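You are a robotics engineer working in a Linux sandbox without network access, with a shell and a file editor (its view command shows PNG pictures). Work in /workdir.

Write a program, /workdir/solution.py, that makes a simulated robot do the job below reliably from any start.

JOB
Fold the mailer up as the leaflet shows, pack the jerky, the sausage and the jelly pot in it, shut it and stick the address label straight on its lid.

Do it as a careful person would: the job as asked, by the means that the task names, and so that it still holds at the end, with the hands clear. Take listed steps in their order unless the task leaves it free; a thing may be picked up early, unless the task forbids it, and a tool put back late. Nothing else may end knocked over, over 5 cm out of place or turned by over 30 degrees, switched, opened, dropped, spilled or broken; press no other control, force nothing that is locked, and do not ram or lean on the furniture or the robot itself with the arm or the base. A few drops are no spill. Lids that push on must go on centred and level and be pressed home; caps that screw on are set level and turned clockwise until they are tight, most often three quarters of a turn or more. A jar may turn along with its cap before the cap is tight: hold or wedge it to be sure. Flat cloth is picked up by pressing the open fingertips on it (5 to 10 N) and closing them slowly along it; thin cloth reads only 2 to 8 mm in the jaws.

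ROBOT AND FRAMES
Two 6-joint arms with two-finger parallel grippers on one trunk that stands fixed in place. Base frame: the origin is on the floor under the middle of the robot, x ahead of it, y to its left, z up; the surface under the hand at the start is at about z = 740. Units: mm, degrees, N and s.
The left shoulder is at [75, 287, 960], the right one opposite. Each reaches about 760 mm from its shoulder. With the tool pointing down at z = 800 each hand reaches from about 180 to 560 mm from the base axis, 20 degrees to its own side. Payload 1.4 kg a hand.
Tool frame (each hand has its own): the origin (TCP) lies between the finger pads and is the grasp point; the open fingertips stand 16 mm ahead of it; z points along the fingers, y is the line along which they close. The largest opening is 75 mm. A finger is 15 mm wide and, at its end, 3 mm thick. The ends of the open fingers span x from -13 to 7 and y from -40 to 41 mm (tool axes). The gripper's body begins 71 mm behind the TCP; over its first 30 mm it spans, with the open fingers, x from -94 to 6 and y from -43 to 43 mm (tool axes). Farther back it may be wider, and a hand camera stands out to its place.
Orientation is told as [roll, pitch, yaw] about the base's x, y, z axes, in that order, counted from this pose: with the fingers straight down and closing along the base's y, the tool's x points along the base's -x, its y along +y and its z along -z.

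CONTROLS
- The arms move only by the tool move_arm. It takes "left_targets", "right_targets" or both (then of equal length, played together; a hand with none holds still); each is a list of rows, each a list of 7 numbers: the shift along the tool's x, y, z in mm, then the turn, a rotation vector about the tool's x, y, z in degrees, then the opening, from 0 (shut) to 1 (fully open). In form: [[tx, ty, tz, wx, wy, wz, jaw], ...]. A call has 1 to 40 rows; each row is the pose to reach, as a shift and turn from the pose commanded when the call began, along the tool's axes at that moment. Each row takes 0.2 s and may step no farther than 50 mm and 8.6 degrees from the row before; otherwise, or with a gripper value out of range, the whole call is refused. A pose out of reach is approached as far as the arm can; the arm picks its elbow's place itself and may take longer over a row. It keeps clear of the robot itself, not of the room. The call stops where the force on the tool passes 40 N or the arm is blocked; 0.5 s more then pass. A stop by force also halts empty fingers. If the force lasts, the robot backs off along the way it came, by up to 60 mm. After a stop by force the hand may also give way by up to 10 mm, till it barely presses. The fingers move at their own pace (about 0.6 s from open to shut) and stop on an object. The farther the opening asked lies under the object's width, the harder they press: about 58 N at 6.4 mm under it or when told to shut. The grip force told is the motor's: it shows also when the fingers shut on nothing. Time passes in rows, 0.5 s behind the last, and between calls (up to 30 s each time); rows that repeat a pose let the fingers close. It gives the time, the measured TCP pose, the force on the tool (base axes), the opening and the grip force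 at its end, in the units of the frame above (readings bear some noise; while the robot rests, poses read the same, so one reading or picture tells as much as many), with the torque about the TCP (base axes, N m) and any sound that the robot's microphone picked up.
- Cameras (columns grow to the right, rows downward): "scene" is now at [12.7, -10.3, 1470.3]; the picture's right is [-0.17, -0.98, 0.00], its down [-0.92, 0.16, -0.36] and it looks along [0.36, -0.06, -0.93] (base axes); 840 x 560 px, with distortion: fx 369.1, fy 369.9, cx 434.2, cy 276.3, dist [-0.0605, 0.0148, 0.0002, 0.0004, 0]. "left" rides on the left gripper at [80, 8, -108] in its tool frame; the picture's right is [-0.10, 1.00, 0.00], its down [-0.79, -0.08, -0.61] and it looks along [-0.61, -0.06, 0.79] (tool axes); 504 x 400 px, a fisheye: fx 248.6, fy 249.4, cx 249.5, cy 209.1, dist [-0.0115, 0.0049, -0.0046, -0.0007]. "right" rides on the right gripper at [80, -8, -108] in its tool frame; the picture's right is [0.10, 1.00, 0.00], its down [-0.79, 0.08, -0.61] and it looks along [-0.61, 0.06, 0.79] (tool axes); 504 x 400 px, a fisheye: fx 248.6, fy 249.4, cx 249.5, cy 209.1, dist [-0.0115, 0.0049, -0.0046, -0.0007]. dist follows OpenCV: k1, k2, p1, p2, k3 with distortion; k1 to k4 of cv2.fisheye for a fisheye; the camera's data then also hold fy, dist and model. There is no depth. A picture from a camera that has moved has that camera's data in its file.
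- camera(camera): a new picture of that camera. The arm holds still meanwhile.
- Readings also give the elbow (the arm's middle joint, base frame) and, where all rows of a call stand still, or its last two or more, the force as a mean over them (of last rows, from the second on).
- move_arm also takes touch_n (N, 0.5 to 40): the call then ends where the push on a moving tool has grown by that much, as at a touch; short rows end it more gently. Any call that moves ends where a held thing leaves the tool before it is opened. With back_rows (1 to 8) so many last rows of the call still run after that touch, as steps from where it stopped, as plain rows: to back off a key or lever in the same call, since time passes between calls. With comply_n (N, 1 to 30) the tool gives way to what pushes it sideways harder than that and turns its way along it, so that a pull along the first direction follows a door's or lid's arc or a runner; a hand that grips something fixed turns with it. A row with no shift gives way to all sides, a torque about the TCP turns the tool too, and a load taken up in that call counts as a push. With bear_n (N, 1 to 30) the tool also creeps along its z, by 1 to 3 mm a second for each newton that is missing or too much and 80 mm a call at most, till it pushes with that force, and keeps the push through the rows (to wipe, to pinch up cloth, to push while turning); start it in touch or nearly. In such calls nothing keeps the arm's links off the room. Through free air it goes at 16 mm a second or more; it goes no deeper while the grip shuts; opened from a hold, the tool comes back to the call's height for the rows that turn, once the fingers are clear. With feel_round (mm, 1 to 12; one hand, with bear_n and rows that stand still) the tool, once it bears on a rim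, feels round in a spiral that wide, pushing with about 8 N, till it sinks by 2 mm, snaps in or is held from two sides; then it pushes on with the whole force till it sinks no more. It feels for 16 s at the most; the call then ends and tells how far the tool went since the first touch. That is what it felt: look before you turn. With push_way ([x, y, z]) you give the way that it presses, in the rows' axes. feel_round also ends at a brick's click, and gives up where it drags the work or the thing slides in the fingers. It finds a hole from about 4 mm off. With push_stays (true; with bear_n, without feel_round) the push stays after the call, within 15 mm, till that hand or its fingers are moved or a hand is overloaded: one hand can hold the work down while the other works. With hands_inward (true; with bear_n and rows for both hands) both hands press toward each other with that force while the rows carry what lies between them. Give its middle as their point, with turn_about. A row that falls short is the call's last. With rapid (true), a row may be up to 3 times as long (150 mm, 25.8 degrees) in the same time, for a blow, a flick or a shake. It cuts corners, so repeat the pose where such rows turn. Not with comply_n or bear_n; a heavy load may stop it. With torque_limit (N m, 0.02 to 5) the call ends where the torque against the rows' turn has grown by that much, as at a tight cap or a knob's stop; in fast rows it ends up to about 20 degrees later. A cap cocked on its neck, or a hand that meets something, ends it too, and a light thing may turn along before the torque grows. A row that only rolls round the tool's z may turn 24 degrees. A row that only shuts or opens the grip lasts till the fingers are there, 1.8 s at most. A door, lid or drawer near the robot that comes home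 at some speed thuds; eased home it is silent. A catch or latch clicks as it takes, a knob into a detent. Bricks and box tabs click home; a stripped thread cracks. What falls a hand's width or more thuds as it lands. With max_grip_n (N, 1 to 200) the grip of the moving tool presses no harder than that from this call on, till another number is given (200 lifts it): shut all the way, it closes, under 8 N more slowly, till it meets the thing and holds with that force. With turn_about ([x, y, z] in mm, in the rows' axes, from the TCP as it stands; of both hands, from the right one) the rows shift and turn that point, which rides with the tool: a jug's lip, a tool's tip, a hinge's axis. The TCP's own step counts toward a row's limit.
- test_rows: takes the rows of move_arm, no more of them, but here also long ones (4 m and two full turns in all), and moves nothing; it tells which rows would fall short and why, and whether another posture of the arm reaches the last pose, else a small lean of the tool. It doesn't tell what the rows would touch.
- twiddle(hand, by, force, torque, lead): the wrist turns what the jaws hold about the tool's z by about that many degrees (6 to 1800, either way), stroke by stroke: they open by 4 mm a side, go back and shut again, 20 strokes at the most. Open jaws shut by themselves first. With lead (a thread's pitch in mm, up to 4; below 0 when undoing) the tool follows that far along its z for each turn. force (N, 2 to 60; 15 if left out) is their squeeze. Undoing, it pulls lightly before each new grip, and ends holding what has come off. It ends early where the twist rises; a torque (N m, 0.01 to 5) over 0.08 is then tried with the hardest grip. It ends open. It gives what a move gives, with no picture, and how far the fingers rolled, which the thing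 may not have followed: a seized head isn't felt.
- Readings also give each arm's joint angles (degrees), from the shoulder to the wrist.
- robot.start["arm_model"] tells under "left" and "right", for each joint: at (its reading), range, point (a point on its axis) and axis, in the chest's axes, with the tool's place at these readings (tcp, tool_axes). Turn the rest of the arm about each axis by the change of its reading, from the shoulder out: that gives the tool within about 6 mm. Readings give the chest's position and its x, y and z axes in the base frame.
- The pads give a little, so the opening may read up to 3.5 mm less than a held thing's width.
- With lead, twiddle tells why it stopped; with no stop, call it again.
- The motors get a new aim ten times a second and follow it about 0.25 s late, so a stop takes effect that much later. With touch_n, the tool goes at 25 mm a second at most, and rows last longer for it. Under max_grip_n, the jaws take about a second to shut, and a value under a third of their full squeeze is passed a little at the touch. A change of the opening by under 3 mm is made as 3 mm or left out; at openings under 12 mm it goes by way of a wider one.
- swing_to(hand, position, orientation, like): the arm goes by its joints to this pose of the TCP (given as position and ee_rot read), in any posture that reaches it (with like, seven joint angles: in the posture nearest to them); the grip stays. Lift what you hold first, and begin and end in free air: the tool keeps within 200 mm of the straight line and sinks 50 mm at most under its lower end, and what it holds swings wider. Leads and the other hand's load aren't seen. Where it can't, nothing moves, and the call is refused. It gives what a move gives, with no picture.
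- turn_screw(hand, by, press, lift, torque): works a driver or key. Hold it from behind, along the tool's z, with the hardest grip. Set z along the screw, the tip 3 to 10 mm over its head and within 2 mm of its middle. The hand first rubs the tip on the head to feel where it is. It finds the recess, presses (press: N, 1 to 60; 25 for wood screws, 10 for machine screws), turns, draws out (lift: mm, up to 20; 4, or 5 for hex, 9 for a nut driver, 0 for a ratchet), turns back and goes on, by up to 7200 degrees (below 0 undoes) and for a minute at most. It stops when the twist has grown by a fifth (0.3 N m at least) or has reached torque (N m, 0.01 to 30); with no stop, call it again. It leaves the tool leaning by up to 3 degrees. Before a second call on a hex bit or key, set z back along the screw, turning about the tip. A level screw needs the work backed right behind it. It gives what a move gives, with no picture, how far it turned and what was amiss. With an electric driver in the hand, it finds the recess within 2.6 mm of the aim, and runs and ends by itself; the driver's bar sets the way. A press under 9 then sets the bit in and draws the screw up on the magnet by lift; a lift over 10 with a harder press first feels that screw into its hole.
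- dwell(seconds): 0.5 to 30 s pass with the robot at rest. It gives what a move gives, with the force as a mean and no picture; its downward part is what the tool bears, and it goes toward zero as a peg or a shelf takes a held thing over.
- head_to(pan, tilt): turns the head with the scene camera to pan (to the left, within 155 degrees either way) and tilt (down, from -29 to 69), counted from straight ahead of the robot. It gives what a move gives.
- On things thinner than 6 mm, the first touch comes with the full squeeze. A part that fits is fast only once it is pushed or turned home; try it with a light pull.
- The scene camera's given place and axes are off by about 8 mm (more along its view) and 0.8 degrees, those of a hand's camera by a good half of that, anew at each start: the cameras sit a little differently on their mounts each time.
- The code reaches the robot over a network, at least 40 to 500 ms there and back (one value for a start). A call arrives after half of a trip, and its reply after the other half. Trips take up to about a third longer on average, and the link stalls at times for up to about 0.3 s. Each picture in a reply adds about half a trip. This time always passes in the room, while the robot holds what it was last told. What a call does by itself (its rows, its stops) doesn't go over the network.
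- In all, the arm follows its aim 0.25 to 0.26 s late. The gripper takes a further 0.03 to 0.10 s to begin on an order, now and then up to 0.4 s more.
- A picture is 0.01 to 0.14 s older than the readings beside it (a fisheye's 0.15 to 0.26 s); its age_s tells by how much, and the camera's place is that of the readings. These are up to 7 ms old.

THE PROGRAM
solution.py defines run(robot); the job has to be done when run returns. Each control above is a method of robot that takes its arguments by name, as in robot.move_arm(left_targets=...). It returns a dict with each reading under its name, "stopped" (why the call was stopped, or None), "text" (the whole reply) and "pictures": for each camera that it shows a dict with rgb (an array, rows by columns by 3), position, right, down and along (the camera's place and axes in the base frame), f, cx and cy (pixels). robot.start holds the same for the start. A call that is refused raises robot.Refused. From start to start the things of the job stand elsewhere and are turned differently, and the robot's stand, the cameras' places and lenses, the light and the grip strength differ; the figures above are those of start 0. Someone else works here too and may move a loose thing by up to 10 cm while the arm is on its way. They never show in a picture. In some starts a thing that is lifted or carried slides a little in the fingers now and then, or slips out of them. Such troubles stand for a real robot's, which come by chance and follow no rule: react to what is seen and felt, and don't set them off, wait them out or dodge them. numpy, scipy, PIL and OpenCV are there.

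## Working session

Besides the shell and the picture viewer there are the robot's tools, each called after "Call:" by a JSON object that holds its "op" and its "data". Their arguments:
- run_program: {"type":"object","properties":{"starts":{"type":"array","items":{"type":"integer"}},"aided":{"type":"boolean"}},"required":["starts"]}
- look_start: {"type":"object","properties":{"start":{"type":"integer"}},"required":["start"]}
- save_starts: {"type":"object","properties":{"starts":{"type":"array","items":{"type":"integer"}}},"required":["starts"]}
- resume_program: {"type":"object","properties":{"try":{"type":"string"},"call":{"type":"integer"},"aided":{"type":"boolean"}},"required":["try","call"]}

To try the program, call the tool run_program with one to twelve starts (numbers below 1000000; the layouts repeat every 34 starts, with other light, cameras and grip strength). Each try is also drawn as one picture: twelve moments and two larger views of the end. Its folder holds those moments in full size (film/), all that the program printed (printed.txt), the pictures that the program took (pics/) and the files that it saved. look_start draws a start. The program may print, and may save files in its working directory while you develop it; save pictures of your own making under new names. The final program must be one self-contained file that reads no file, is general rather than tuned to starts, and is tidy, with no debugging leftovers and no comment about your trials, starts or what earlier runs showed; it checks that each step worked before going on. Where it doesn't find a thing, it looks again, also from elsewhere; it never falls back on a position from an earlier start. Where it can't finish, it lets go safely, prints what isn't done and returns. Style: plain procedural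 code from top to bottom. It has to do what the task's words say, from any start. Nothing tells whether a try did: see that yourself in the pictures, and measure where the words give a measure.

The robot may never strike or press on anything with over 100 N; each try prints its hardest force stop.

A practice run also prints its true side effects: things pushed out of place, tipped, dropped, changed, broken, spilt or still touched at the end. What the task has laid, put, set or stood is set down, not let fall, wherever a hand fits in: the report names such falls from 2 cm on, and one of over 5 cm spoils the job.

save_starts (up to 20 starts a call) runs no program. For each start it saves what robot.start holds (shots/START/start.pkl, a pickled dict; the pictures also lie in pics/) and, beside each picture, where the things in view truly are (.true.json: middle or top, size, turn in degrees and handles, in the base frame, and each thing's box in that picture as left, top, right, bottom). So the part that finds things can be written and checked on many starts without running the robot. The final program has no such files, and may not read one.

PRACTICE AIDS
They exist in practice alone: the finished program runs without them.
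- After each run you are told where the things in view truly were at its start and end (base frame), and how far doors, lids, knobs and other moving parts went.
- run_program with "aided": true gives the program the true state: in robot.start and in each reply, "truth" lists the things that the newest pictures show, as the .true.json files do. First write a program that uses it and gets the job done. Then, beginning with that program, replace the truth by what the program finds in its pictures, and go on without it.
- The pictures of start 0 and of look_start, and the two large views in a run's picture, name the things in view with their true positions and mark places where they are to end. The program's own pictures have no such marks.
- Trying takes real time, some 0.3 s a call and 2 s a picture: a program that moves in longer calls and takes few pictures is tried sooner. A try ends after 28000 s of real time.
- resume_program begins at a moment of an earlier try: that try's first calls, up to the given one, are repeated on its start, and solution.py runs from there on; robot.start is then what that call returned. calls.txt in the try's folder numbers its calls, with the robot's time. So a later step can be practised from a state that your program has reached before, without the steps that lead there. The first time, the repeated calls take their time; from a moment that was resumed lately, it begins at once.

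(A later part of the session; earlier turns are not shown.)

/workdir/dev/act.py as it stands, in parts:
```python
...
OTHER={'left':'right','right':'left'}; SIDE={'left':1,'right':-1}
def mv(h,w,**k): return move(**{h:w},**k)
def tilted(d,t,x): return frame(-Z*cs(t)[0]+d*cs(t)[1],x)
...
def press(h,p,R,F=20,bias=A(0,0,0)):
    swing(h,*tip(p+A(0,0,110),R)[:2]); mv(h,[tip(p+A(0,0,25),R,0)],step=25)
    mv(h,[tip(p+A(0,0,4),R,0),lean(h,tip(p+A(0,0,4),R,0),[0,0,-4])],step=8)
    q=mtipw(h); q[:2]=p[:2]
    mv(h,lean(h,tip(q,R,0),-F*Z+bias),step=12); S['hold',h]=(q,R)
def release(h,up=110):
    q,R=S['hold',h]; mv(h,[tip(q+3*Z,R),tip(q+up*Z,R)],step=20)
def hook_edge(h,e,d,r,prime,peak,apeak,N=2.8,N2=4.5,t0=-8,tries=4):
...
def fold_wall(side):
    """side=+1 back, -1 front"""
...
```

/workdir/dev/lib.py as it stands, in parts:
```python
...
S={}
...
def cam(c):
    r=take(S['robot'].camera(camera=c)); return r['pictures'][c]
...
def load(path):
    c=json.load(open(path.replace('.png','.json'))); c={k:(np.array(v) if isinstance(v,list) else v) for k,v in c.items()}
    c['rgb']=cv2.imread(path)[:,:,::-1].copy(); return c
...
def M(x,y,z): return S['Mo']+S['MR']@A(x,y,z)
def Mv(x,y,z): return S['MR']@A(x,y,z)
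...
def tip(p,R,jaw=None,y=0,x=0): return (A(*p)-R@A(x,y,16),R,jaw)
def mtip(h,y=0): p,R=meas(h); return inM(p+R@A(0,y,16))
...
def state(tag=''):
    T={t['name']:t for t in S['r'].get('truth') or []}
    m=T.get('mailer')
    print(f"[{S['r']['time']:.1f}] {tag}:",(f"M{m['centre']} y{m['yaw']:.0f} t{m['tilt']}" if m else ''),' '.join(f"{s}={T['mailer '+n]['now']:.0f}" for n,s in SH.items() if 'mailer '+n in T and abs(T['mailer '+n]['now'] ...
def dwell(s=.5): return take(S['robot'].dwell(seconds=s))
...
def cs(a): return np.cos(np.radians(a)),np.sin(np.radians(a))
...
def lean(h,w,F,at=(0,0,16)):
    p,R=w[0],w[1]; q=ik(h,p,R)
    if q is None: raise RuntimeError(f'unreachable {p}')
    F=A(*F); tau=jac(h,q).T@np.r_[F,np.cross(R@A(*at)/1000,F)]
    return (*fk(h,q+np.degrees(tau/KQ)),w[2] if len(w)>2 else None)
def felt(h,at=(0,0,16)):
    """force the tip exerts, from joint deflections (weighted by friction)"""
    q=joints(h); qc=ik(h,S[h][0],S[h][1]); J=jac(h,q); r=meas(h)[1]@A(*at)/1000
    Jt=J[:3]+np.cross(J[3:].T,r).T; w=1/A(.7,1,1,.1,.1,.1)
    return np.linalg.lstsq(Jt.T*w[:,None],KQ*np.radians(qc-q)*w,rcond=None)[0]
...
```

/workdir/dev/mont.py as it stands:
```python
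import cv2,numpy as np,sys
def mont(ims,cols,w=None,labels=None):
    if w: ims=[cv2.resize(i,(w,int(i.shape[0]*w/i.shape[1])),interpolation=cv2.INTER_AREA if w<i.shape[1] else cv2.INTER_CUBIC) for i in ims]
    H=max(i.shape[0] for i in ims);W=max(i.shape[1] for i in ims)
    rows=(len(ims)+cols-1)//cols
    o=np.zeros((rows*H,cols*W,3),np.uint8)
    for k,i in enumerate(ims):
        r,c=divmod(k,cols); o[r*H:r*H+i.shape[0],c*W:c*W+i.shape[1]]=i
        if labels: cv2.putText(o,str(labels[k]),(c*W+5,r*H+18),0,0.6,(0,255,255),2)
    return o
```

```bash
cd /workdir; cat dev/act.py; cat solution.py; cat dev/v.py; ls runs | tail -5
```

```text
from lib import *
OTHER={'left':'right','right':'left'}; SIDE={'left':1,'right':-1}
def mv(h,w,**k): return move(**{h:w},**k)
def tilted(d,t,x): return frame(-Z*cs(t)[0]+d*cs(t)[1],x)
def mtipw(h,at=(0,0,16)): p,R=meas(h); return p+R@A(*at)
def park(h): swing(h,[300,400*SIDE[h],1000],R0)
def press(h,p,R,F=20,bias=A(0,0,0)):
    swing(h,*tip(p+A(0,0,110),R)[:2]); mv(h,[tip(p+A(0,0,25),R,0)],step=25)
    mv(h,[tip(p+A(0,0,4),R,0),lean(h,tip(p+A(0,0,4),R,0),[0,0,-4])],step=8)
    q=mtipw(h); q[:2]=p[:2]
    mv(h,lean(h,tip(q,R,0),-F*Z+bias),step=12); S['hold',h]=(q,R)
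def release(h,up=110):
    q,R=S['hold',h]; mv(h,[tip(q+3*Z,R),tip(q+up*Z,R)],step=20)
def hook_edge(h,e,d,r,prime,peak,apeak,N=2.8,N2=4.5,t0=-8,tries=4):
    s=np.cross(Z,d); sx=s if s[0]<0 else -s
    sg=np.sign(frame(-Z,sx)[:,1]@d); at=A(0,3*sg,16)
    T=lambda u,z,t=t0:tip(e+d*u+Z*z,tilted(d,t,sx),0,y=3*sg)
    L=lambda u,z,fu,fz,t=t0:lean(h,T(u,z,t),d*fu+Z*fz)
    def mt(): p=mtipw(h,at)-e; return A(p@d,p[2])
    swing(h,*T(-18,90)[:2])
    mv(h,[T(-18,15)],step=25); mv(h,[T(-16,3),L(-16,0,0,-3)],step=8); z0=mt()[1]
    mv(h,L(6,z0,1.5,-1),step=4); u0=mt()[0]
    mv(h,[L(u0,z0,N,-1),L(u0,z0+prime-1,N,2.2),L(u0,z0+prime,N,2.2)],step=3)
    mv(h,[L(u0-12,z0+prime+2,0,0)],step=10)
    def P(a,t,n):
        c,s=cs(a); ft=peak*min(a/apeak,1)+1
        return L(u0+r-r*c,z0+r*s,n*c+ft*s,ft*c-n*s,t)
    for k in range(tries):
        mv(h,[L(u0-10,z0,0,-2),L(u0,z0,1.5,-1.5),L(u0,z0,N,-1)],step=4); u0=mt()[0]
        print('u0,z0',A(u0,z0),{t['name'][7:]:t['now'] for t in S['r'].get('truth',[]) if 0.2<t.get('now',0)<15})
        mv(h,[P(1,0,N),P(2,10,N),P(3,20,N),P(4,30,N),P(6,40,N2),P(8,45,N2)],step=5); state(f'8 {mt()}')
        mv(h,[P(12,45,N2),P(16,45,N2),P(20,45,N2)],step=8); u,z=mt()-A(u0+r,z0); f=felt(h,at); state(f'20 r={np.hypot(u,z):.0f} a={np.degrees(np.arctan2(z,-u)):.0f} f={A(f@d,f[2])}')
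        if np.linalg.norm(f)>2.5: break
        mv(h,[T(u0+r*.06,z0+r*.4+8,45),T(u0-20,z0+r*.3+8,20),T(u0-16,z0+8)],step=15)
    return lambda a,rr,t=45:T(u0+r-rr*cs(a)[0]-2*cs(a)[1],z0+1.5+rr*cs(a)[1]-2*cs(a)[0],t)
def fold_wall(side):
    """side=+1 back, -1 front"""
    d=Mv(0,-side,0); h='left' if d[1]<0 else 'right'; o=OTHER[h]
    x=25*np.sign(Mv(1,0,0)[0]) if side<0 else 0
    s=np.cross(Z,d); sx=s if s[0]<0 else -s
    press(o,M(x,-20 if side>0 else 16,0),tilted(-d,50 if side>0 else 18,sx),bias=-2.5*d)
    F=lambda a,rr,f,n=0,t=45:lean(h,Q(a,rr,t),f*(d*cs(a)[1]+Z*cs(a)[0])+n*(d*cs(a)[0]-Z*cs(a)[1]))
    if side>0:
        Q=hook_edge(h,M(x,313,0),d,251,35,1.3,20,N2=2.8)
        mv(h,[F(32,240,1.5,1),F(44,232,1.5,0,50),F(57,172,1.5,0,55)],step=20); state(f'57 {mtip(h)}')
        mv(h,[Q(35,120,55),Q(8,100,55),Q(4,92,55)],step=15); state(f'low {mtip(h)}')
        mv(h,[F(7,60,1,1,55),F(20,55,4,0,55)],step=8); state(f'under {mtip(h)}')
        mv(h,[F(35,55,5,0,55),F(60,55,5,0,55),F(85,55,5,0,55)],step=10); state(f'85 {mtip(h)}')
    else:
        Q=hook_edge(h,M(x,-130,0),d,68,4,4.5,10)
        mv(h,[F(30,66,4,3),F(45,58,4,1),F(60,54,4.5),F(75,54,4.5),F(85,54,4.5)],step=8); state('85')
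    f=5+1*(side>0); t=45+5*(side>0)
    mv(h,[F(100,55,f,0,t),F(115,55,f,0,t),F(130,55,f+1,0,t)],step=10); state(f'130 {mtip(h)}')
    mv(h,F(150,55,f+10,0,t),step=8); state(f'top {mtip(h)} {felt(h)}'); cam('scene')
    if side>0:
        q=S['hold',o][0]; G=lambda t:lean(o,tip(q,tilted(-d,t,sx),0),-20*Z-2.5*d)
        mv(o,[G(t) for t in(42,34,26,19,12)]); state(f'lidback {mtip(h)} {mtip(o)}'); cam('scene'); dwell(1)
        mv(o,[G(t) for t in(19,26,34)]); S['hold',o]=(q,tilted(-d,34,sx))
    else: dwell(2)
    mv(h,[F(130,55,4,0,t),F(105,55,2,0,t),Q(75,55,t),Q(25,55,55)]+[Q(8,130,55)]*(side>0),step=15); state('rest')
    if side>0: mv(h,Q(25,270,50),step=25)
    else: mv(h,Q(50,160),step=25)
    release(o); cam('scene'); state('released')
import sys; sys.path.insert(0,'/workdir/dev')
from act import *
def run(robot):
    init(robot); S['tolerant']=1
    park('left');park('right')
    cam('scene'); setM()
    fold_wall(1); park('left');park('right'); cam('scene'); setM(); state()
    fold_wall(-1); park('left');park('right'); cam('scene'); setM(); state()
#!/usr/bin/env python3
"""v.py [run] [-c cam] [-n last n] [-s start idx] [-w width] [-k cols] [--crop x0,y0,x1,y1 (scene)]"""
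import sys,glob,argparse,os;sys.path.insert(0,'/workdir/dev')
from mont import *
a=argparse.ArgumentParser();a.add_argument('run',nargs='?');a.add_argument('-c',default='');a.add_argument('-n',type=int,default=6);a.add_argument('-w',type=int,default=600);a.add_argument('-k',type=int,default=3);a.add_argument('--crop',default='220,90,640,400');a.add_argument('-i');a.add_argument('-o',default='a');a.add_argument('-f',action='store_true')
a=a.parse_args()
ds=sorted(glob.glob('/workdir/runs/*'),key=lambda d:(int(os.path.basename(d).split('_')[0]),d))
d=[x for x in ds if os.path.basename(x).startswith(a.run)][-1] if a.run else ds[-1]
fs=sorted(glob.glob(d+('/film/*' if a.f else f'/pics/*{a.c}')+'.png'),key=lambda f:int(os.path.basename(f).split('_')[0]))
print(d,' '.join(os.path.basename(f)[:-4].replace('scene','s').replace('left','l').replace('right','r').replace('_','') for f in fs[-60:]))
if a.i: ids=[int(x) for x in a.i.split(',')]; fs=[f for f in fs if int(os.path.basename(f).split('_')[0]) in ids]
else: fs=fs[-a.n:]
x0,y0,x1,y1=map(int,a.crop.split(','))
ims=[]
for f in fs:
    im=cv2.imread(f)
    im=im[y0:y1,x0:x1] if im.shape[1]>600 else im[::-1,::-1]
    g=np.log(.45)/np.log(np.clip(np.median(im)/255,.1,.8)); ims.append((255*(im/255.)**min(1,g)).astype(np.uint8))
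cv2.imwrite(f'/workdir/dev/{a.o}.png',mont(ims,min(a.k,len(ims)),a.w,[os.path.basename(f)[:-4] for f in fs]))
028_start4
029_start4
030_start4
031_start4
032_start4
```

View /workdir/start0/pics/000_scene.png

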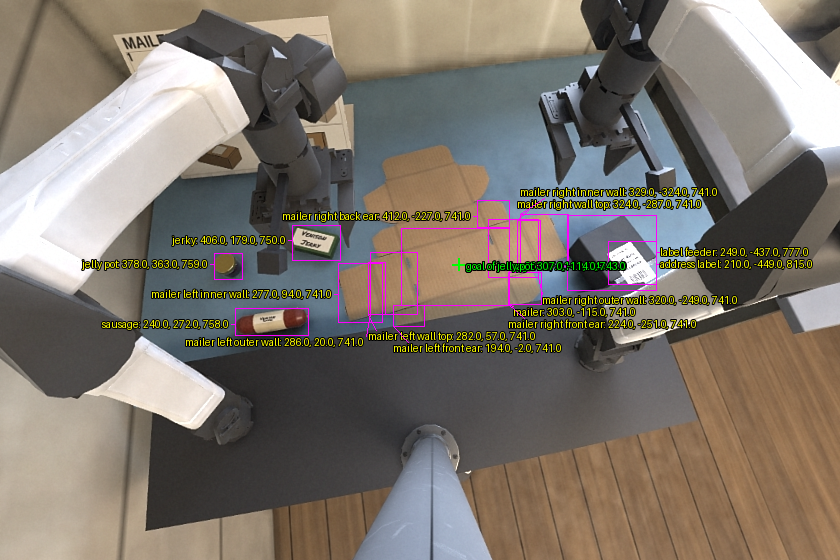

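```bash
cd /workdir; cat shots/4/pics/000_scene.true.json | python3 -c "
import json,sys
d=json.load(sys.stdin)
for t in (d if isinstance(d,list) else d.get('things',d)): print(t)
" | cut -c1-330; cat runs/032_start4/printed.txt | cut -c1-260; ls dev
```

```text
{'name': 'mailer', 'centre': [367.0, 103.0, 741.0], 'size': [201.0, 123.0, 3.0], 'yaw': -165.0, 'tilt': 0, 'foot_top_z': [740.0, 743.0], 'box': [353, 228, 427, 323]}
{'name': 'jerky', 'centre': [301.0, 339.0, 750.0], 'size': [100.0, 52.0, 20.0], 'yaw': 35.0, 'tilt': 0, 'foot_top_z': [740.0, 760.0], 'box': [249, 272, 293, 325]}
{'name': 'mailer inside', 'top': [368.0, 99.0, 743.0], 'size': [157.0, 96.0], 'yaw': -165.0}
{'name': 'sausage', 'centre': [457.0, 437.0, 758.0], 'size': [140.0, 38.0, 36.0], 'yaw': 39.0, 'tilt': 0, 'foot_top_z': [740.0, 776.0], 'box': [224, 206, 261, 255]}
{'name': 'jelly pot', 'centre': [333.0, 439.0, 759.0], 'size': [46.0, 46.0, 38.0], 'yaw': 72.0, 'tilt': 0, 'foot_top_z': [740.0, 778.0], 'box': [211, 267, 241, 293]}
{'name': 'address label', 'centre': [386.0, -324.0, 815.0], 'size': [60.0, 84.0, 0.0], 'yaw': -109.0, 'tilt': 0, 'foot_top_z': [814.0, 816.0], 'box': [581, 232, 618, 276]}
{'name': 'label feeder', 'centre': [425.0, -337.0, 777.0], 'size': [120.0, 118.0, 75.0], 'yaw': -109.0, 'tilt': 0, 'foot_top_z': [740.0, 815.0], 'box': [558, 208, 635, 282]}
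{'name': 'mailer front wall', 'centre': [343.0, 195.0, 741.0], 'moves': 'turns', 'axis': [0.97, 0.25, 0.0], 'pivot': [352.0, 162.0, 741.0], 'now': 0.0, 'shut_open': [90.0, 0.0], 'box': [322, 240, 366, 329]}
{'name': 'mailer left front ear', 'centre': [465.0, 226.0, 741.0], 'handles': [[487.0, 227.0, 741.0]], 'moves': 'turns', 'axis': [0.25, -0.97, 0.0], 'pivot': [437.0, 221.0, 741.0], 'now': -0.0, 'shut_open': [90.0, 0.0], 'box': [323, 220, 352, 246]}
{'name': 'mailer right front ear', 'centre': [223.0, 163.0, 741.0], 'handles': [[202.0, 154.0, 741.0]], 'moves': 'turns', 'axis': [-0.25, 0.97, 0.0], 'pivot': [249.0, 172.0, 741.0], 'now': -0.0, 'shut_open': [90.0, 0.0], 'box': [333, 322, 369, 354]}
{'name': 'mailer tuck flap', 'centre': [438.0, -169.0, 741.0], 'handles': [[444.0, -192.0, 741.0]], 'moves': 'turns', 'axis': [-0.97, -0.25, 0.0], 'pivot': [430.0, -139.0, 741.0], 'now': -0.0, 'shut_open': [90.0, 0.0], 'box': [489, 215, 538, 285]}
{'name': 'mailer right lid wing', 'centre': [304.0, -111.0, 741.0], 'handles': [[281.0, -129.0, 741.0]], 'moves': 'turns', 'axis': [-0.25, 0.97, 0.0], 'pivot': [328.0, -102.0, 741.0], 'now': 0.0, 'shut_open': [90.0, 0.0], 'box': [459, 288, 510, 321]}
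{'name': 'mailer left outer wall', 'centre': [499.0, 137.0, 741.0], 'moves': 'turns', 'axis': [0.25, -0.97, 0.0], 'pivot': [465.0, 128.0, 741.0], 'now': 0.0, 'shut_open': [90.0, 0.0], 'box': [349, 204, 408, 239]}
{'name': 'mailer right outer wall', 'centre': [236.0, 69.0, 741.0], 'moves': 'turns', 'axis': [-0.25, 0.97, 0.0], 'pivot': [270.0, 77.0, 741.0], 'now': -0.0, 'shut_open': [90.0, 0.0], 'box': [366, 311, 434, 355]}
{'name': 'mailer left wall top', 'centre': [535.0, 146.0, 741.0], 'moves': 'turns', 'axis': [0.25, -0.97, 0.0], 'pivot': [532.0, 145.0, 741.0], 'now': 0.0, 'shut_open': [90.0, 0.0], 'box': [350, 203, 401, 214]}
{'name': 'mailer right wall top', 'centre': [200.0, 59.0, 741.0], 'moves': 'turns', 'axis': [-0.25, 0.97, 0.0], 'pivot': [203.0, 60.0, 741.0], 'now': -0.0, 'shut_open': [90.0, 0.0], 'box': [381, 344, 433, 355]}
u0,z0 [ 0.4 -0.1] {'tuck flap': 0.8}
[26.8] 8 [ 7.8 43.2]: M[368.0, 103.0, 741.0] y-165 t0 B=5 lid=6 tf=2
[29.2] 20 r=247 a=21 f=[2.4 0.9]: M[368.0, 103.0, 741.0] y-165 t0 B=11 lid=11 tf=3
[31.9] 57 [ -1.8 162.7 148.2]: M[368.0, 103.0, 741.0] y-165 t0 B=31 lid=38 tf=1
[34.7] low [ -1.9 156.6   7. ]: M[368.0, 103.0, 741.0] y-165 t0 B=12 lid=36 tf=1
[37.1] under [  0.4 115.   20.6]: M[368.0, 103.0, 741.0] y-165 t0 B=26 lid=36
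[39.6] 85 [ 0.7 67.5 53.1]: M[368.0, 103.0, 741.0] y-165 t0 B=85 lid=32
   * the left forearm leant on something, up to 9 N 
[41.4] 130 [ 4.2 32.2 48.5]: M[368.0, 103.0, 741.0] y-165 t0 B=122 lid=29 tf=1
   * the left forearm leant on something, up to 15 N 
[43.6] top [ 4.5 16.9 31.9] [ -1.6   8.7 -14.5]: M[368.0, 103.0, 741.0] y-165 t0 B=144 lbe=-19 rbe=-19 lid=-2 tf=-1
   * the left forearm leant on something, up to 9 N 
[45.4] lidback [ 4.3 16.1 30.3] [ -0.2 -26.1  -1.5]: M[368.0, 103.0, 741.0] y-165 t0 B=146 lbe=-26 rbe=-26 lid=-47
[53.2] rest: M[368.0, 103.0, 741.0] y-165 t0 B=81 lbe=-12 rbe=-12 lid=-8
[57.9] released: M[368.0, 102.0, 741.0] y-165 t0 B=81 rbe=-12 lid=-8 tf=-1
[60.7] : M[368.0, 102.0, 741.0] y-165 t0 lid=-8 tf=-1
u0,z0 [26.3  1.2] {'left front ear': 1.1, 'left outer wall': 0.3, 'left lid wing': 0.9}
[82.9] 8 [46.1 32.9]: M[338.0, 147.0, 741.0] y-162 t0 B=93 lfe=1 lbe=-12 rbe=-12 lid=-3 lw=1
[84.1] 20 r=62 a=45 f=[ 0.1 -0. ]: M[338.0, 147.0, 741.0] y-162 t0 B=93 lfe=1 lbe=-12 rbe=-12 lid=-3 lw=1
u0,z0 [40.7  1.2] {'left front ear': 1.1, 'left lid wing': 0.9}
[92.8] 8 [60.5 34.3]: M[339.0, 146.0, 741.0] y-162 t0 B=94 lfe=1 lbe=-12 rbe=-12 lid=-3 lw=1
[94.1] 20 r=62 a=44 f=[ 0.4 -0.1]: M[339.0, 146.0, 741.0] y-162 t0 B=94 lfe=1 lbe=-12 rbe=-12 lid=-3 lw=1
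u0,z0 [52.4  1.2] {'left front ear': 1.1, 'left lid wing': 0.9}
[103.0] 8 [74.2 34.1]: M[339.0, 145.0, 741.0] y-162 t0 B=94 lfe=1 lbe=-12 rbe=-12 lid=-3 lw=1
[104.2] 20 r=62 a=45 f=[-0.5  0.5]: M[339.0, 145.0, 741.0] y-161 t0 B=94 lfe=1 lbe=-12 rbe=-12 lid=-3 lw=1
u0,z0 [57.3  1.2] {'left front ear': 1.1}
[112.8] 8 [78.4 34.3]: M[338.0, 147.0, 741.0] y-161 t0 B=93 lfe=1 lbe=-12 rbe=-12 lid=-8 lw=-1
[114.0] 20 r=63 a=45 f=[ 0.4 -0.1]: M[338.0, 147.0, 741.0] y-161 t0 B=93 lfe=1 lbe=-12 rbe=-12 lid=-8 lw=-1
[120.6] 85: M[338.0, 148.0, 741.0] y-161 t0 B=93 lbe=-12 rbe=-12 lid=-8 lw=-1
[122.5] 130 [-21.   17.1  32.8]: M[341.0, 144.0, 741.0] y-163 t0 B=90 lbe=-12 rbe=-12 lid=20 lw=-1
[124.3] top [-17.1  17.7  -0.6] [ 1.4 -7.2 -6.1]: M[341.0, 144.0, 741.0] y-163 t0 B=93 lfe=1 lbe=-12 rbe=-12 lid=8
[130.2] rest: M[343.0, 145.0, 741.0] y-163 t0 B=93 lfe=1 lbe=-12 rbe=-12 lid=6
[134.7] released: M[343.0, 148.0, 741.0] y-162 t0 B=88 lfe=1 lbe=-12 rbe=-12 lid=5
[137.8] : M[343.0, 148.0, 741.0] y-162 t0 lfe=1 lid=5
__pycache__
a.png
act.py
b.png
geo.py
kin.py
lay.py
lib.py
m0.png
m12.png
m24.png
mont.py
peel.py
rect.py
t1.py
t2.py
t3.py
v.py
```

```bash
cd /workdir
python3 - <<'E'
s=open('dev/act.py').read()
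s=s[:s.index('def fold_wall')]
s+='''def fold_wall(side):
    """side=+1 back, -1 front"""
    d=Mv(0,-side,0); h='left' if d[1]<0 else 'right'; o=OTHER[h]
    x=25*np.sign(Mv(1,0,0)[0]) if side<0 else 0
    s=np.cross(Z,d); sx=s if s[0]<0 else -s
    press(o,M(x,-30 if side>0 else 25,0),tilted(-d,30 if side>0 else 15,sx),bias=-2.5*d)
    F=lambda a,rr,f,n=0,t=45:lean(h,Q(a,rr,t),f*(d*cs(a)[1]+Z*cs(a)[0])+n*(d*cs(a)[0]-Z*cs(a)[1]))
    if side>0:
        Q=hook_edge(h,M(x,313,0),d,251,35,1.3,20,N2=2.8)
        mv(h,[F(22,240,1.5,1,60),F(24,212,1.5,1,70),F(28,172,2,1,70)],step=15); state(f'28 {mtip(h)}')
        mv(h,[F(40,160,2,0,68),F(55,150,2,0,66),F(70,140,2,0,65)],step=15); state(f'70 {mtip(h)}')
        mv(h,[F(68,100,2,0,65),F(66,54,3,1,65),F(85,54,5,0,60)],step=12); state(f'85 {mtip(h)}')
    else:
        Q=hook_edge(h,M(x,-130,0),d,68,4,4.5,10)
        mv(h,[F(30,66,4,3),F(45,58,4,1),F(60,54,4.5),F(75,54,4.5),F(85,54,4.5)],step=8); state('85')
    f=5+1*(side>0); t=45+7*(side>0)
    mv(h,[F(100,55,f,0,t),F(115,55,f+side,0,t),F(130,55,f+2+side,0,t)],step=10); state(f'130 {mtip(h)}')
    mv(h,F(147,55,f+8+2*side,0,t),step=8); state(f'top {mtip(h)} {felt(h)}'); cam('scene')
    if side>0:
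        q=S['hold',o][0]; G=lambda t:lean(o,tip(q,tilted(-d,t,sx),0),-20*Z-2.5*d)
        mv(o,[G(t) for t in(22,14,6,-2)]); state(f'lidback {mtip(h)} {mtip(o)}'); cam('scene'); dwell(15)
        mv(o,[G(t) for t in(6,14,22)]); S['hold',o]=(q,tilted(-d,22,sx))
    else: dwell(15)
    state('held')
    mv(h,[F(130,55,4,0,t),F(105,55,2,0,t),Q(75,55,t),Q(25,55,55)]+[Q(12,130,65)]*(side>0),step=15); state('rest')
    if side>0: mv(h,[Q(12,250,65),Q(30,300,50)],step=25)
    else: mv(h,Q(50,160),step=25)
    release(o); cam('scene'); state('released')
'''
open('dev/act.py','w').write(s)
E
```

```text
(no output)
```

Call:
{"op": "run_program", "data": {"starts": [4], "aided": true}}

```text
start 4: the program ran to its end; ended at 159 s after 71 calls; force stops 0; side effects: none; picture: runs/033_start4/film.png
truly, at the start (base frame, mm): mailer middle [367.0, 103.0, 741.0], turned -165.0 degrees; jerky middle [301.0, 339.0, 750.0], turned 35.0 degrees; mailer inside top [368.0, 99.0, 743.0], turned -165.0 degrees; sausage middle [457.0, 437.0, 758.0], turned 39.0 degrees; jelly pot middle [333.0, 439.0, 759.0], turned 72.0 degrees; address label middle [386.0, -324.0, 815.0], turned -109.0 degrees; label feeder middle [425.0, -337.0, 777.0], turned -109.0 degrees; mailer front wall middle [343.0, 195.0, 741.0], turned to 0.0 degrees (shut 90.0, open 0.0); mailer left front ear middle [465.0, 226.0, 741.0], turned to -0.0 degrees (shut 90.0, open 0.0); mailer right front ear middle [223.0, 163.0, 741.0], turned to -0.0 degrees (shut 90.0, open 0.0); mailer tuck flap middle [438.0, -169.0, 741.0], turned to -0.0 degrees (shut 90.0, open 0.0); mailer right lid wing middle [304.0, -111.0, 741.0], turned to 0.0 degrees (shut 90.0, open 0.0); mailer left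 outer wall middle [499.0, 137.0, 741.0], turned to 0.0 degrees (shut 90.0, open 0.0); mailer right outer wall middle [236.0, 69.0, 741.0], turned to -0.0 degrees (shut 90.0, open 0.0); mailer left wall top middle [535.0, 146.0, 741.0], turned to 0.0 degrees (shut 90.0, open 0.0); mailer right wall top middle [200.0, 59.0, 741.0], turned to -0.0 degrees (shut 90.0, open 0.0)
truly, at the end (base frame, mm): mailer middle [260.0, 360.0, 742.0], turned -158.0 degrees; jerky middle [231.0, 517.0, 750.0], turned 22.0 degrees; mailer inside top [262.0, 357.0, 743.0], turned -158.0 degrees; sausage middle [447.0, 507.0, 758.0], turned 17.0 degrees; jelly pot middle [305.0, 539.0, 759.0], turned 80.0 degrees; address label middle [390.0, -331.0, 815.0], turned -113.0 degrees; label feeder middle [428.0, -347.0, 777.0], turned -113.0 degrees; mailer left outer wall middle [386.0, 410.0, 742.0], turned to 0.1 degrees (shut 90.0, open 0.0); mailer front wall middle [225.0, 449.0, 742.0], turned to -0.0 degrees (shut 90.0, open 0.0); mailer back wall middle [296.0, 272.0, 750.0], turned to 14.7 degrees (shut 90.0, open 0.0); mailer left front ear middle [342.0, 494.0, 742.0], turned to 0.2 degrees (shut 90.0, open 0.0); mailer left back ear middle [411.0, 319.0, 750.0], turned to -1.2 degrees (shut 90.0, open 0.0); mailer left wall top middle [422.0, 424.0, 742.0], turned to 0.0 degrees (shut 90.0, open 0.0); mailer left inner wall middle [456.0, 438.0, 742.0], turned to -0.0 degrees (shut 90.0, open 0.0); mailer lid middle [329.0, 187.0, 775.0], turned to 0.3 degrees (shut 90.0, open 0.0); mailer left lid wing middle [436.0, 229.0, 775.0], turned to -0.1 degrees (shut 90.0, open 0.0)
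truly, parts that move: mailer front wall turns from 90 (shut) to 0 (open) degrees: 0 at the start, 0 to 0.1 on the way, -0 at the end; mailer left front ear turns from 90 (shut) to 0 (open) degrees: -0 at the start, -0 to 0.2 on the way, 0.2 at the end; mailer right front ear turns from 90 (shut) to 0 (open) degrees: -0 at the start, -0 to -0 on the way, -0 at the end; mailer tuck flap turns from 90 (shut) to 0 (open) degrees: -0 at the start, -3.9 to 4.8 on the way, 1.4 at the end; mailer right lid wing turns from 90 (shut) to 0 (open) degrees: 0 at the start, 0 to 0 on the way, -0 at the end; mailer left outer wall turns from 90 (shut) to 0 (open) degrees: 0 at the start, 0 to 0.1 on the way, 0.1 at the end; mailer right outer wall turns from 90 (shut) to 0 (open) degrees: -0 at the start, -0 to -0 on the way, -0 at the end; mailer left wall top turns from 90 (shut) to 0 (open) degrees: 0 at the start, 0 to 0 on the way, 0 at the end
ck flap': 0.8}
[26.6] 8 [ 6.8 39.7]: M[368.0, 103.0, 741.0] y-165 t0 B=4 lid=6 tf=2
[29.0] 20 r=247 a=20 f=[2.2 1.5]: M[367.0, 103.0, 741.0] y-165 t0 B=11 lid=10 tf=3
[31.1] 28 [ -0.3 213.7  80.8]: M[367.0, 103.0, 742.0] y-165 t0 B=20 lid=14 tf=5
[33.5] 70 [  0.3 112.8 129.6]: M[368.0, 103.0, 741.0] y-165 t0 B=64 lid=9 tf=-1
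[36.6] 85 [ 0.7 70.5 47. ]: M[368.0, 103.0, 742.0] y-165 t0 B=80
[38.6] 130 [ 4.9 26.1 40.7]: M[368.0, 103.0, 741.0] y-165 t0 B=132 lid=-6
[40.6] top [ 5.2 19.8 31.6] [ -1.8   9.9 -14.1]: M[368.0, 103.0, 741.0] y-165 t0 B=142 lbe=-14 rbe=-14 lid=-19
   * the left forearm leant on something, up to 5 N 
[42.3] lidback [ 5.2 19.5 31.5] [  3.8 -32.9  -0.2]: M[368.0, 103.0, 741.0] y-165 t0 B=143 lbe=-17 rbe=-17 lid=-57
[59.3] held: M[367.0, 103.0, 741.0] y-165 t0 B=146 lbe=-26 rbe=-26 lid=-34
[63.7] rest: M[367.0, 103.0, 741.0] y-165 t0 B=78 lid=-32 tf=-1
   * right hand out of reach, approached as far as the arm can row 5 (row 5: joint 4 at its end (1 is at the shoulder); short by 13.0 mm and 0.0 degrees)
   stopped: None
[67.8] released: M[367.0, 103.0, 741.0] y-165 t0 B=78 rbe=-10 lid=-32 tf=-1
[70.8] : M[367.0, 103.0, 741.0] y-165 t0 lid=-32 tf=-1
u0,z0 [-2.2  2.8] {'tuck flap': 2.5}
[92.5] 8 [17.6 34. ]: M[261.0, 359.0, 742.0] y-158 t0 B=10 rbe=-2 lid=2 tf=2
[93.7] 20 r=62 a=45 f=[-0.2  0.3]: M[261.0, 359.0, 742.0] y-158 t0 B=10 rbe=-2 lid=2 tf=2
u0,z0 [-1.4  2.8] {'tuck flap': 1.6, 'lid': 12.5}
[102.0] 8 [18.8 34.3]: M[261.0, 360.0, 742.0] y-158 t0 B=8 rbe=-2 lid=1 tf=2
[103.2] 20 r=62 a=44 f=[ 0.6 -0.1]: M[261.0, 360.0, 742.0] y-158 t0 B=8 rbe=-2 lid=1 tf=2
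u0,z0 [2.2 2.8] {'tuck flap': 1.5, 'lid': 7.9}
[111.5] 8 [22. 34.]: M[261.0, 360.0, 742.0] y-158 t0 B=5 rbe=-2 tf=1
[112.8] 20 r=62 a=45 f=[-0.3  0.4]: M[261.0, 360.0, 742.0] y-158 t0 B=5 rbe=-2 tf=1
u0,z0 [4.8 2.8] {'tuck flap': 1.4, 'lid': 7.8}
[121.5] 8 [24.6 35. ]: M[261.0, 360.0, 742.0] y-158 t0 B=5 rbe=-2 tf=1
[122.7] 20 r=62 a=45 f=[-0.2  0.4]: M[261.0, 360.0, 742.0] y-158 t0 B=5 rbe=-2 tf=1
[129.3] 85: M[261.0, 360.0, 742.0] y-158 t0 B=5 rbe=-2 tf=1
[131.2] 130 [-23.5 -20.9  44.2]: M[261.0, 360.0, 742.0] y-158 t0 B=5 rbe=-2 tf=1
[132.6] top [-18.7 -18.2  17.7] [ 0.4 -1.2 -1.5]: M[261.0, 360.0, 742.0] y-158 t0 B=5 rbe=-2 tf=2
[148.4] held: M[261.0, 360.0, 742.0] y-158 t0 B=5 rbe=-2 tf=2
[151.4] rest: M[261.0, 360.0, 742.0] y-158 t0 B=5 rbe=-2 tf=1
[155.9] released: M[260.0, 360.0, 742.0] y-158 t0 B=15 lbe=-1 rbe=-3 tf=1
[158.8] : M[260.0, 360.0, 742.0] y-158 t0 B=15 lbe=-1
```

```bash
cd /workdir; python3 dev/v.py -n 8 -i 1,2,3,4,5,6,7,8 -k 4 -w 450 2>&1 | cut -c1-300; python3 dev/v.py -n 9 -k 3 -w 520; cat runs/033_start4/calls.txt | sed -n 20,40p | cut -c1-120
```

```text
/workdir/runs/033_start4 000s 000l 000r 003s 028s 030s 038s 041s 081s 087s 090s
/workdir/runs/033_start4 000s 000l 000r 003s 028s 030s 038s 041s 081s 087s 090s
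20 38.6 s move_arm
21 40.6 s move_arm
22 40.8 s camera
23 42.3 s move_arm
24 42.4 s camera
25 58.1 s dwell
26 59.3 s move_arm
27 63.7 s move_arm
28 65.4 s move_arm
29 67.8 s move_arm
30 67.9 s camera
31 69.2 s swing_to
32 70.8 s swing_to
33 71.0 s camera
34 72.7 s swing_to
35 74.2 s move_arm
36 76.2 s move_arm
37 78.2 s move_arm
38 79.3 s swing_to
39 80.6 s move_arm
40 81.9 s move_arm
```

View /workdir/dev/a.png

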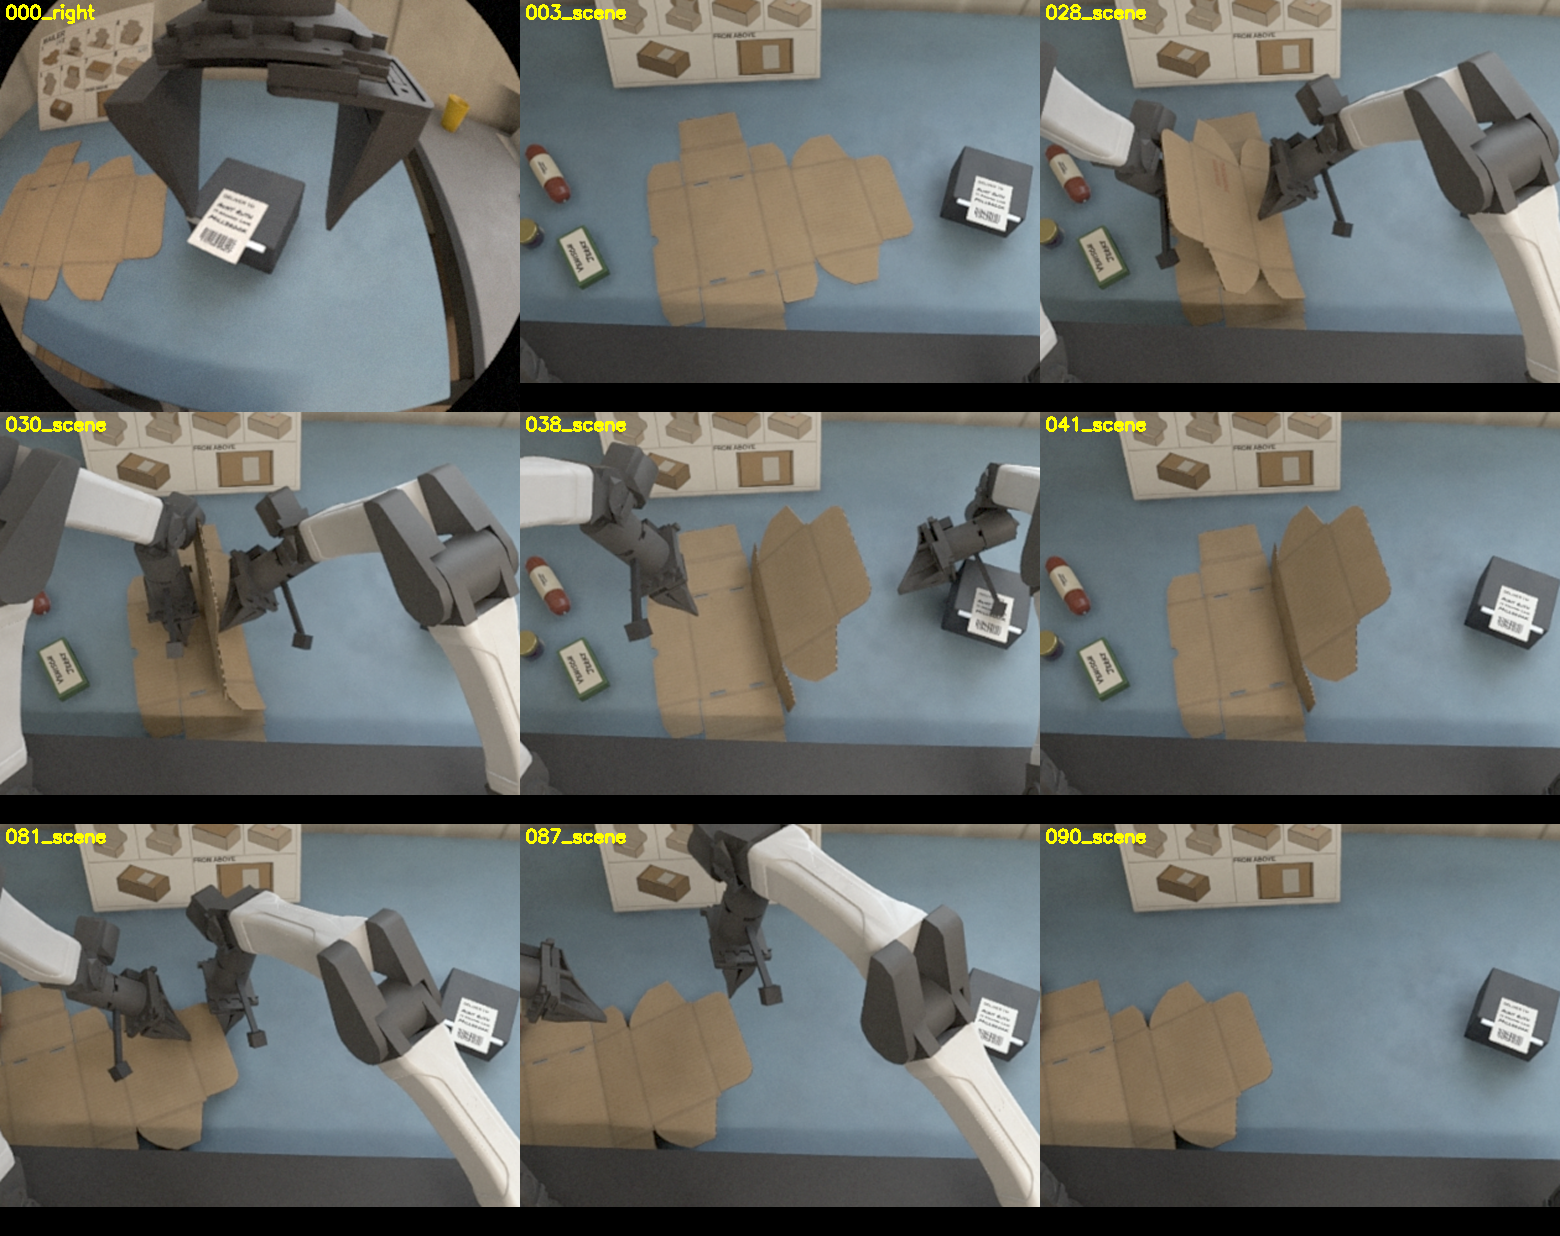

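```bash
cd /workdir; cat dev/lay.py | head -50; python3 dev/lay.py; python3 - <<'E'
import json,glob
for s in range(34):
    T={}
    for f in glob.glob(f'shots/{s}/pics/*.true.json'):
        d=json.load(open(f)); 
        for t in (d if isinstance(d,list) else d.get('things',d)): T[t['name']]=t
    g=lambda n:(f"{T[n]['centre'][0]:4.0f},{T[n]['centre'][1]:5.0f},{T[n]['yaw']:5.0f}" if n in T else '      -        ')
    print(f'{s:2d}',' | '.join(g(n) for n in('mailer','label feeder','jerky','sausage','jelly pot')))
E
```

```text
import sys,glob;sys.path.insert(0,'/workdir/dev')
from lib import *
from mont import mont
half=[(0,-130),(131,-128),(156,-112),(156,-64),(170,-63),(246,-56),(246,56),(170,63),(156,64),(156,112),(131,128),(90,132),(150,190),(150,222),(90,244),(85,313),(0,313)]
out=np.array(half+[(-x,y) for x,y in half[::-1]],float)
ims=[];s=.16
for i in range(34):
    T={}
    for f in glob.glob(f'/workdir/shots/{i}/pics/*.true.json'):
        for t in json.load(open(f))['things']: T[t['name']]=t
    c=load(f'/workdir/shots/{i}/pics/000_scene.png')
    im=warp(c,(1000,750,740),(0,-1,0),(-1,0,0),1500,950,s)[:,:,::-1].copy()
    px=lambda P:np.int32(np.column_stack([750-P[:,1],1000-P[:,0]])*s*8)
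    for n,col in(('mailer',(0,255,255)),('jerky',(0,255,0)),('sausage',(0,0,255)),('jelly pot',(255,0,255)),('label feeder',(255,255,255)),('leaflet',(255,255,0))):
        if n not in T: continue
        t=T[n];a,b=A(*t['size'][:2])/2
        P=out if n=='mailer' else A([a,b],[a,-b],[-a,-b],[-a,b])
        cv2.polylines(im,[px(P@rot(Z,t['yaw'])[:2,:2].T+t['centre'][:2])],True,col,1,cv2.LINE_AA,3)
    for x in(200,400,600,800): cv2.line(im,(0,int((1000-x)*s)),(6,int((1000-x)*s)),(0,255,255))
    ims.append(im)
cv2.imwrite('/workdir/dev/a.png',mont(ims,6,None,list(range(34))))
 0  303, -115,  -83 |  249, -437,  -73 |  406,  179, -115 |  240,  272,  -91 |  378,  363,  141
 1  407,  -67, -122 |       -         |  589,  204, -125 |  308,  225,   81 |  452,  274, -110
 2  318,  -42, -124 |       -         |  579,   72, -138 |  290,  355,  121 |  540,  296,  165
 3  406, -239,  -20 |       -         |  511,  150,  166 |  257,   82,  158 |  482,  385,   62
 4  367,  103, -165 |  425, -337, -109 |  301,  339,   35 |  457,  437,   39 |  333,  439,   72
 5  406,  -83,  -65 |       -         |  456,  217,  117 |  351,  306,   87 |  439,  452,  -22
 6  382,  -46, -109 |       -         |  618,  131, -161 |  450,  289,  162 |  629,  286,  -56
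 7  341,  -93, -146 |       -         |  254,  141,  149 |  542,  278, -123 |  378,  250,    4
 8  440,  -96,  133 |       -         |  559,  327,  175 |  376,  201,   22 |  389,  345, -177
 9  517,   17,  119 |  530, -282, -111 |  211,  412,   91 |  387,  369,  -44 |  311,  542,  -69
10  465,  -59,   79 |  285, -290,  -54 |  505,  297,  -42 |  306,  380,   85 |  280,  260,  180
11  518,  -60,   37 |  493, -366, -112 |  409,  426, -104 |  464,  536,   -4 |  386,  315, -142
12  392,  -57, -109 |       -         |  659,  124, -161 |  517,  198,  127 |  395,  390, -150
13  408,  -11, -128 |       -         |  528,  283, -113 |  398,  418,   79 |  302,  336, -111
14  400,  -75,   40 |       -         |  534,  262,   27 |  345,  378,    1 |  371,  496,   51
15  454,  -48, -143 |       -         |  534,  369,  -47 |  433,  234,   50 |  373,  348,  141
16  433,  -11, -104 |       -         |  623,  322,   -9 |  378,  249,  102 |  588,  184,   84
17  416,  -15,  -80 |       -         |  565,  290,  145 |  371,  314,  -15 |  398,  399,  -57
18  280, -127,  -92 |       -         |  521,  199, -171 |  359,  225,  -67 |  469,   82,  134
19  299, -160,  -83 |       -         |  367,  378,  -77 |  497,  127,   16 |  233,  139,   -4
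20  467,  -81, -116 |       -         |  577,  229,   36 |  326,  347,   85 |  466,  384, -172
21  424,  -78,   40 |  490, -418,  -89 |  461,  417,  -82 |  371,  245, -105 |  353,  379, -138
22  369,  -66,  -97 |       -         |  688,  123,  118 |  394,  423, -101 |  535,  221,  132
23  419,   24, -114 |  551, -367, -105 |  650,  417,   52 |  413,  354, -140 |  451,  490,  -69
24  381, -169,  -79 |       -         |  488,  208,  167 |  339,  181,  168 |  477,   85, -150
25  332,  -70,  -97 |       -         |  567,  161,  -21 |  317,  194, -168 |  538,  355,  100
26  436, -138,   26 |       -         |  477,  198,  167 |  341,  436,    1 |  367,  264,  148
27  354,   26,  -65 |       -         |  581,  316,  -22 |  388,  385,   90 |  456,  392,  144
28  467,  -41,   94 |       -         |  257,  279,   69 |  377,  320,  -63 |  552,  299,  -49
29  411,   31,  -69 |       -         |  549,  353,   26 |  537,  462,   24 |  286,  416,  128
30  371,   23, -133 |  281, -365, -102 |  276,  424, -130 |  525,  344, -144 |  234,  243, -102
31  457,   99, -110 |  457, -304, -117 |  498,  506,   81 |  473,  377,  160 |  412,  509,   -9
32  436,    2, -131 |       -         |  381,  434,  101 |  556,  266, -154 |  275,  242,  168
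33  284,   51,  -59 |       -         |  435,  460,  138 |  249,  366, -163 |  241,  473, -139
```

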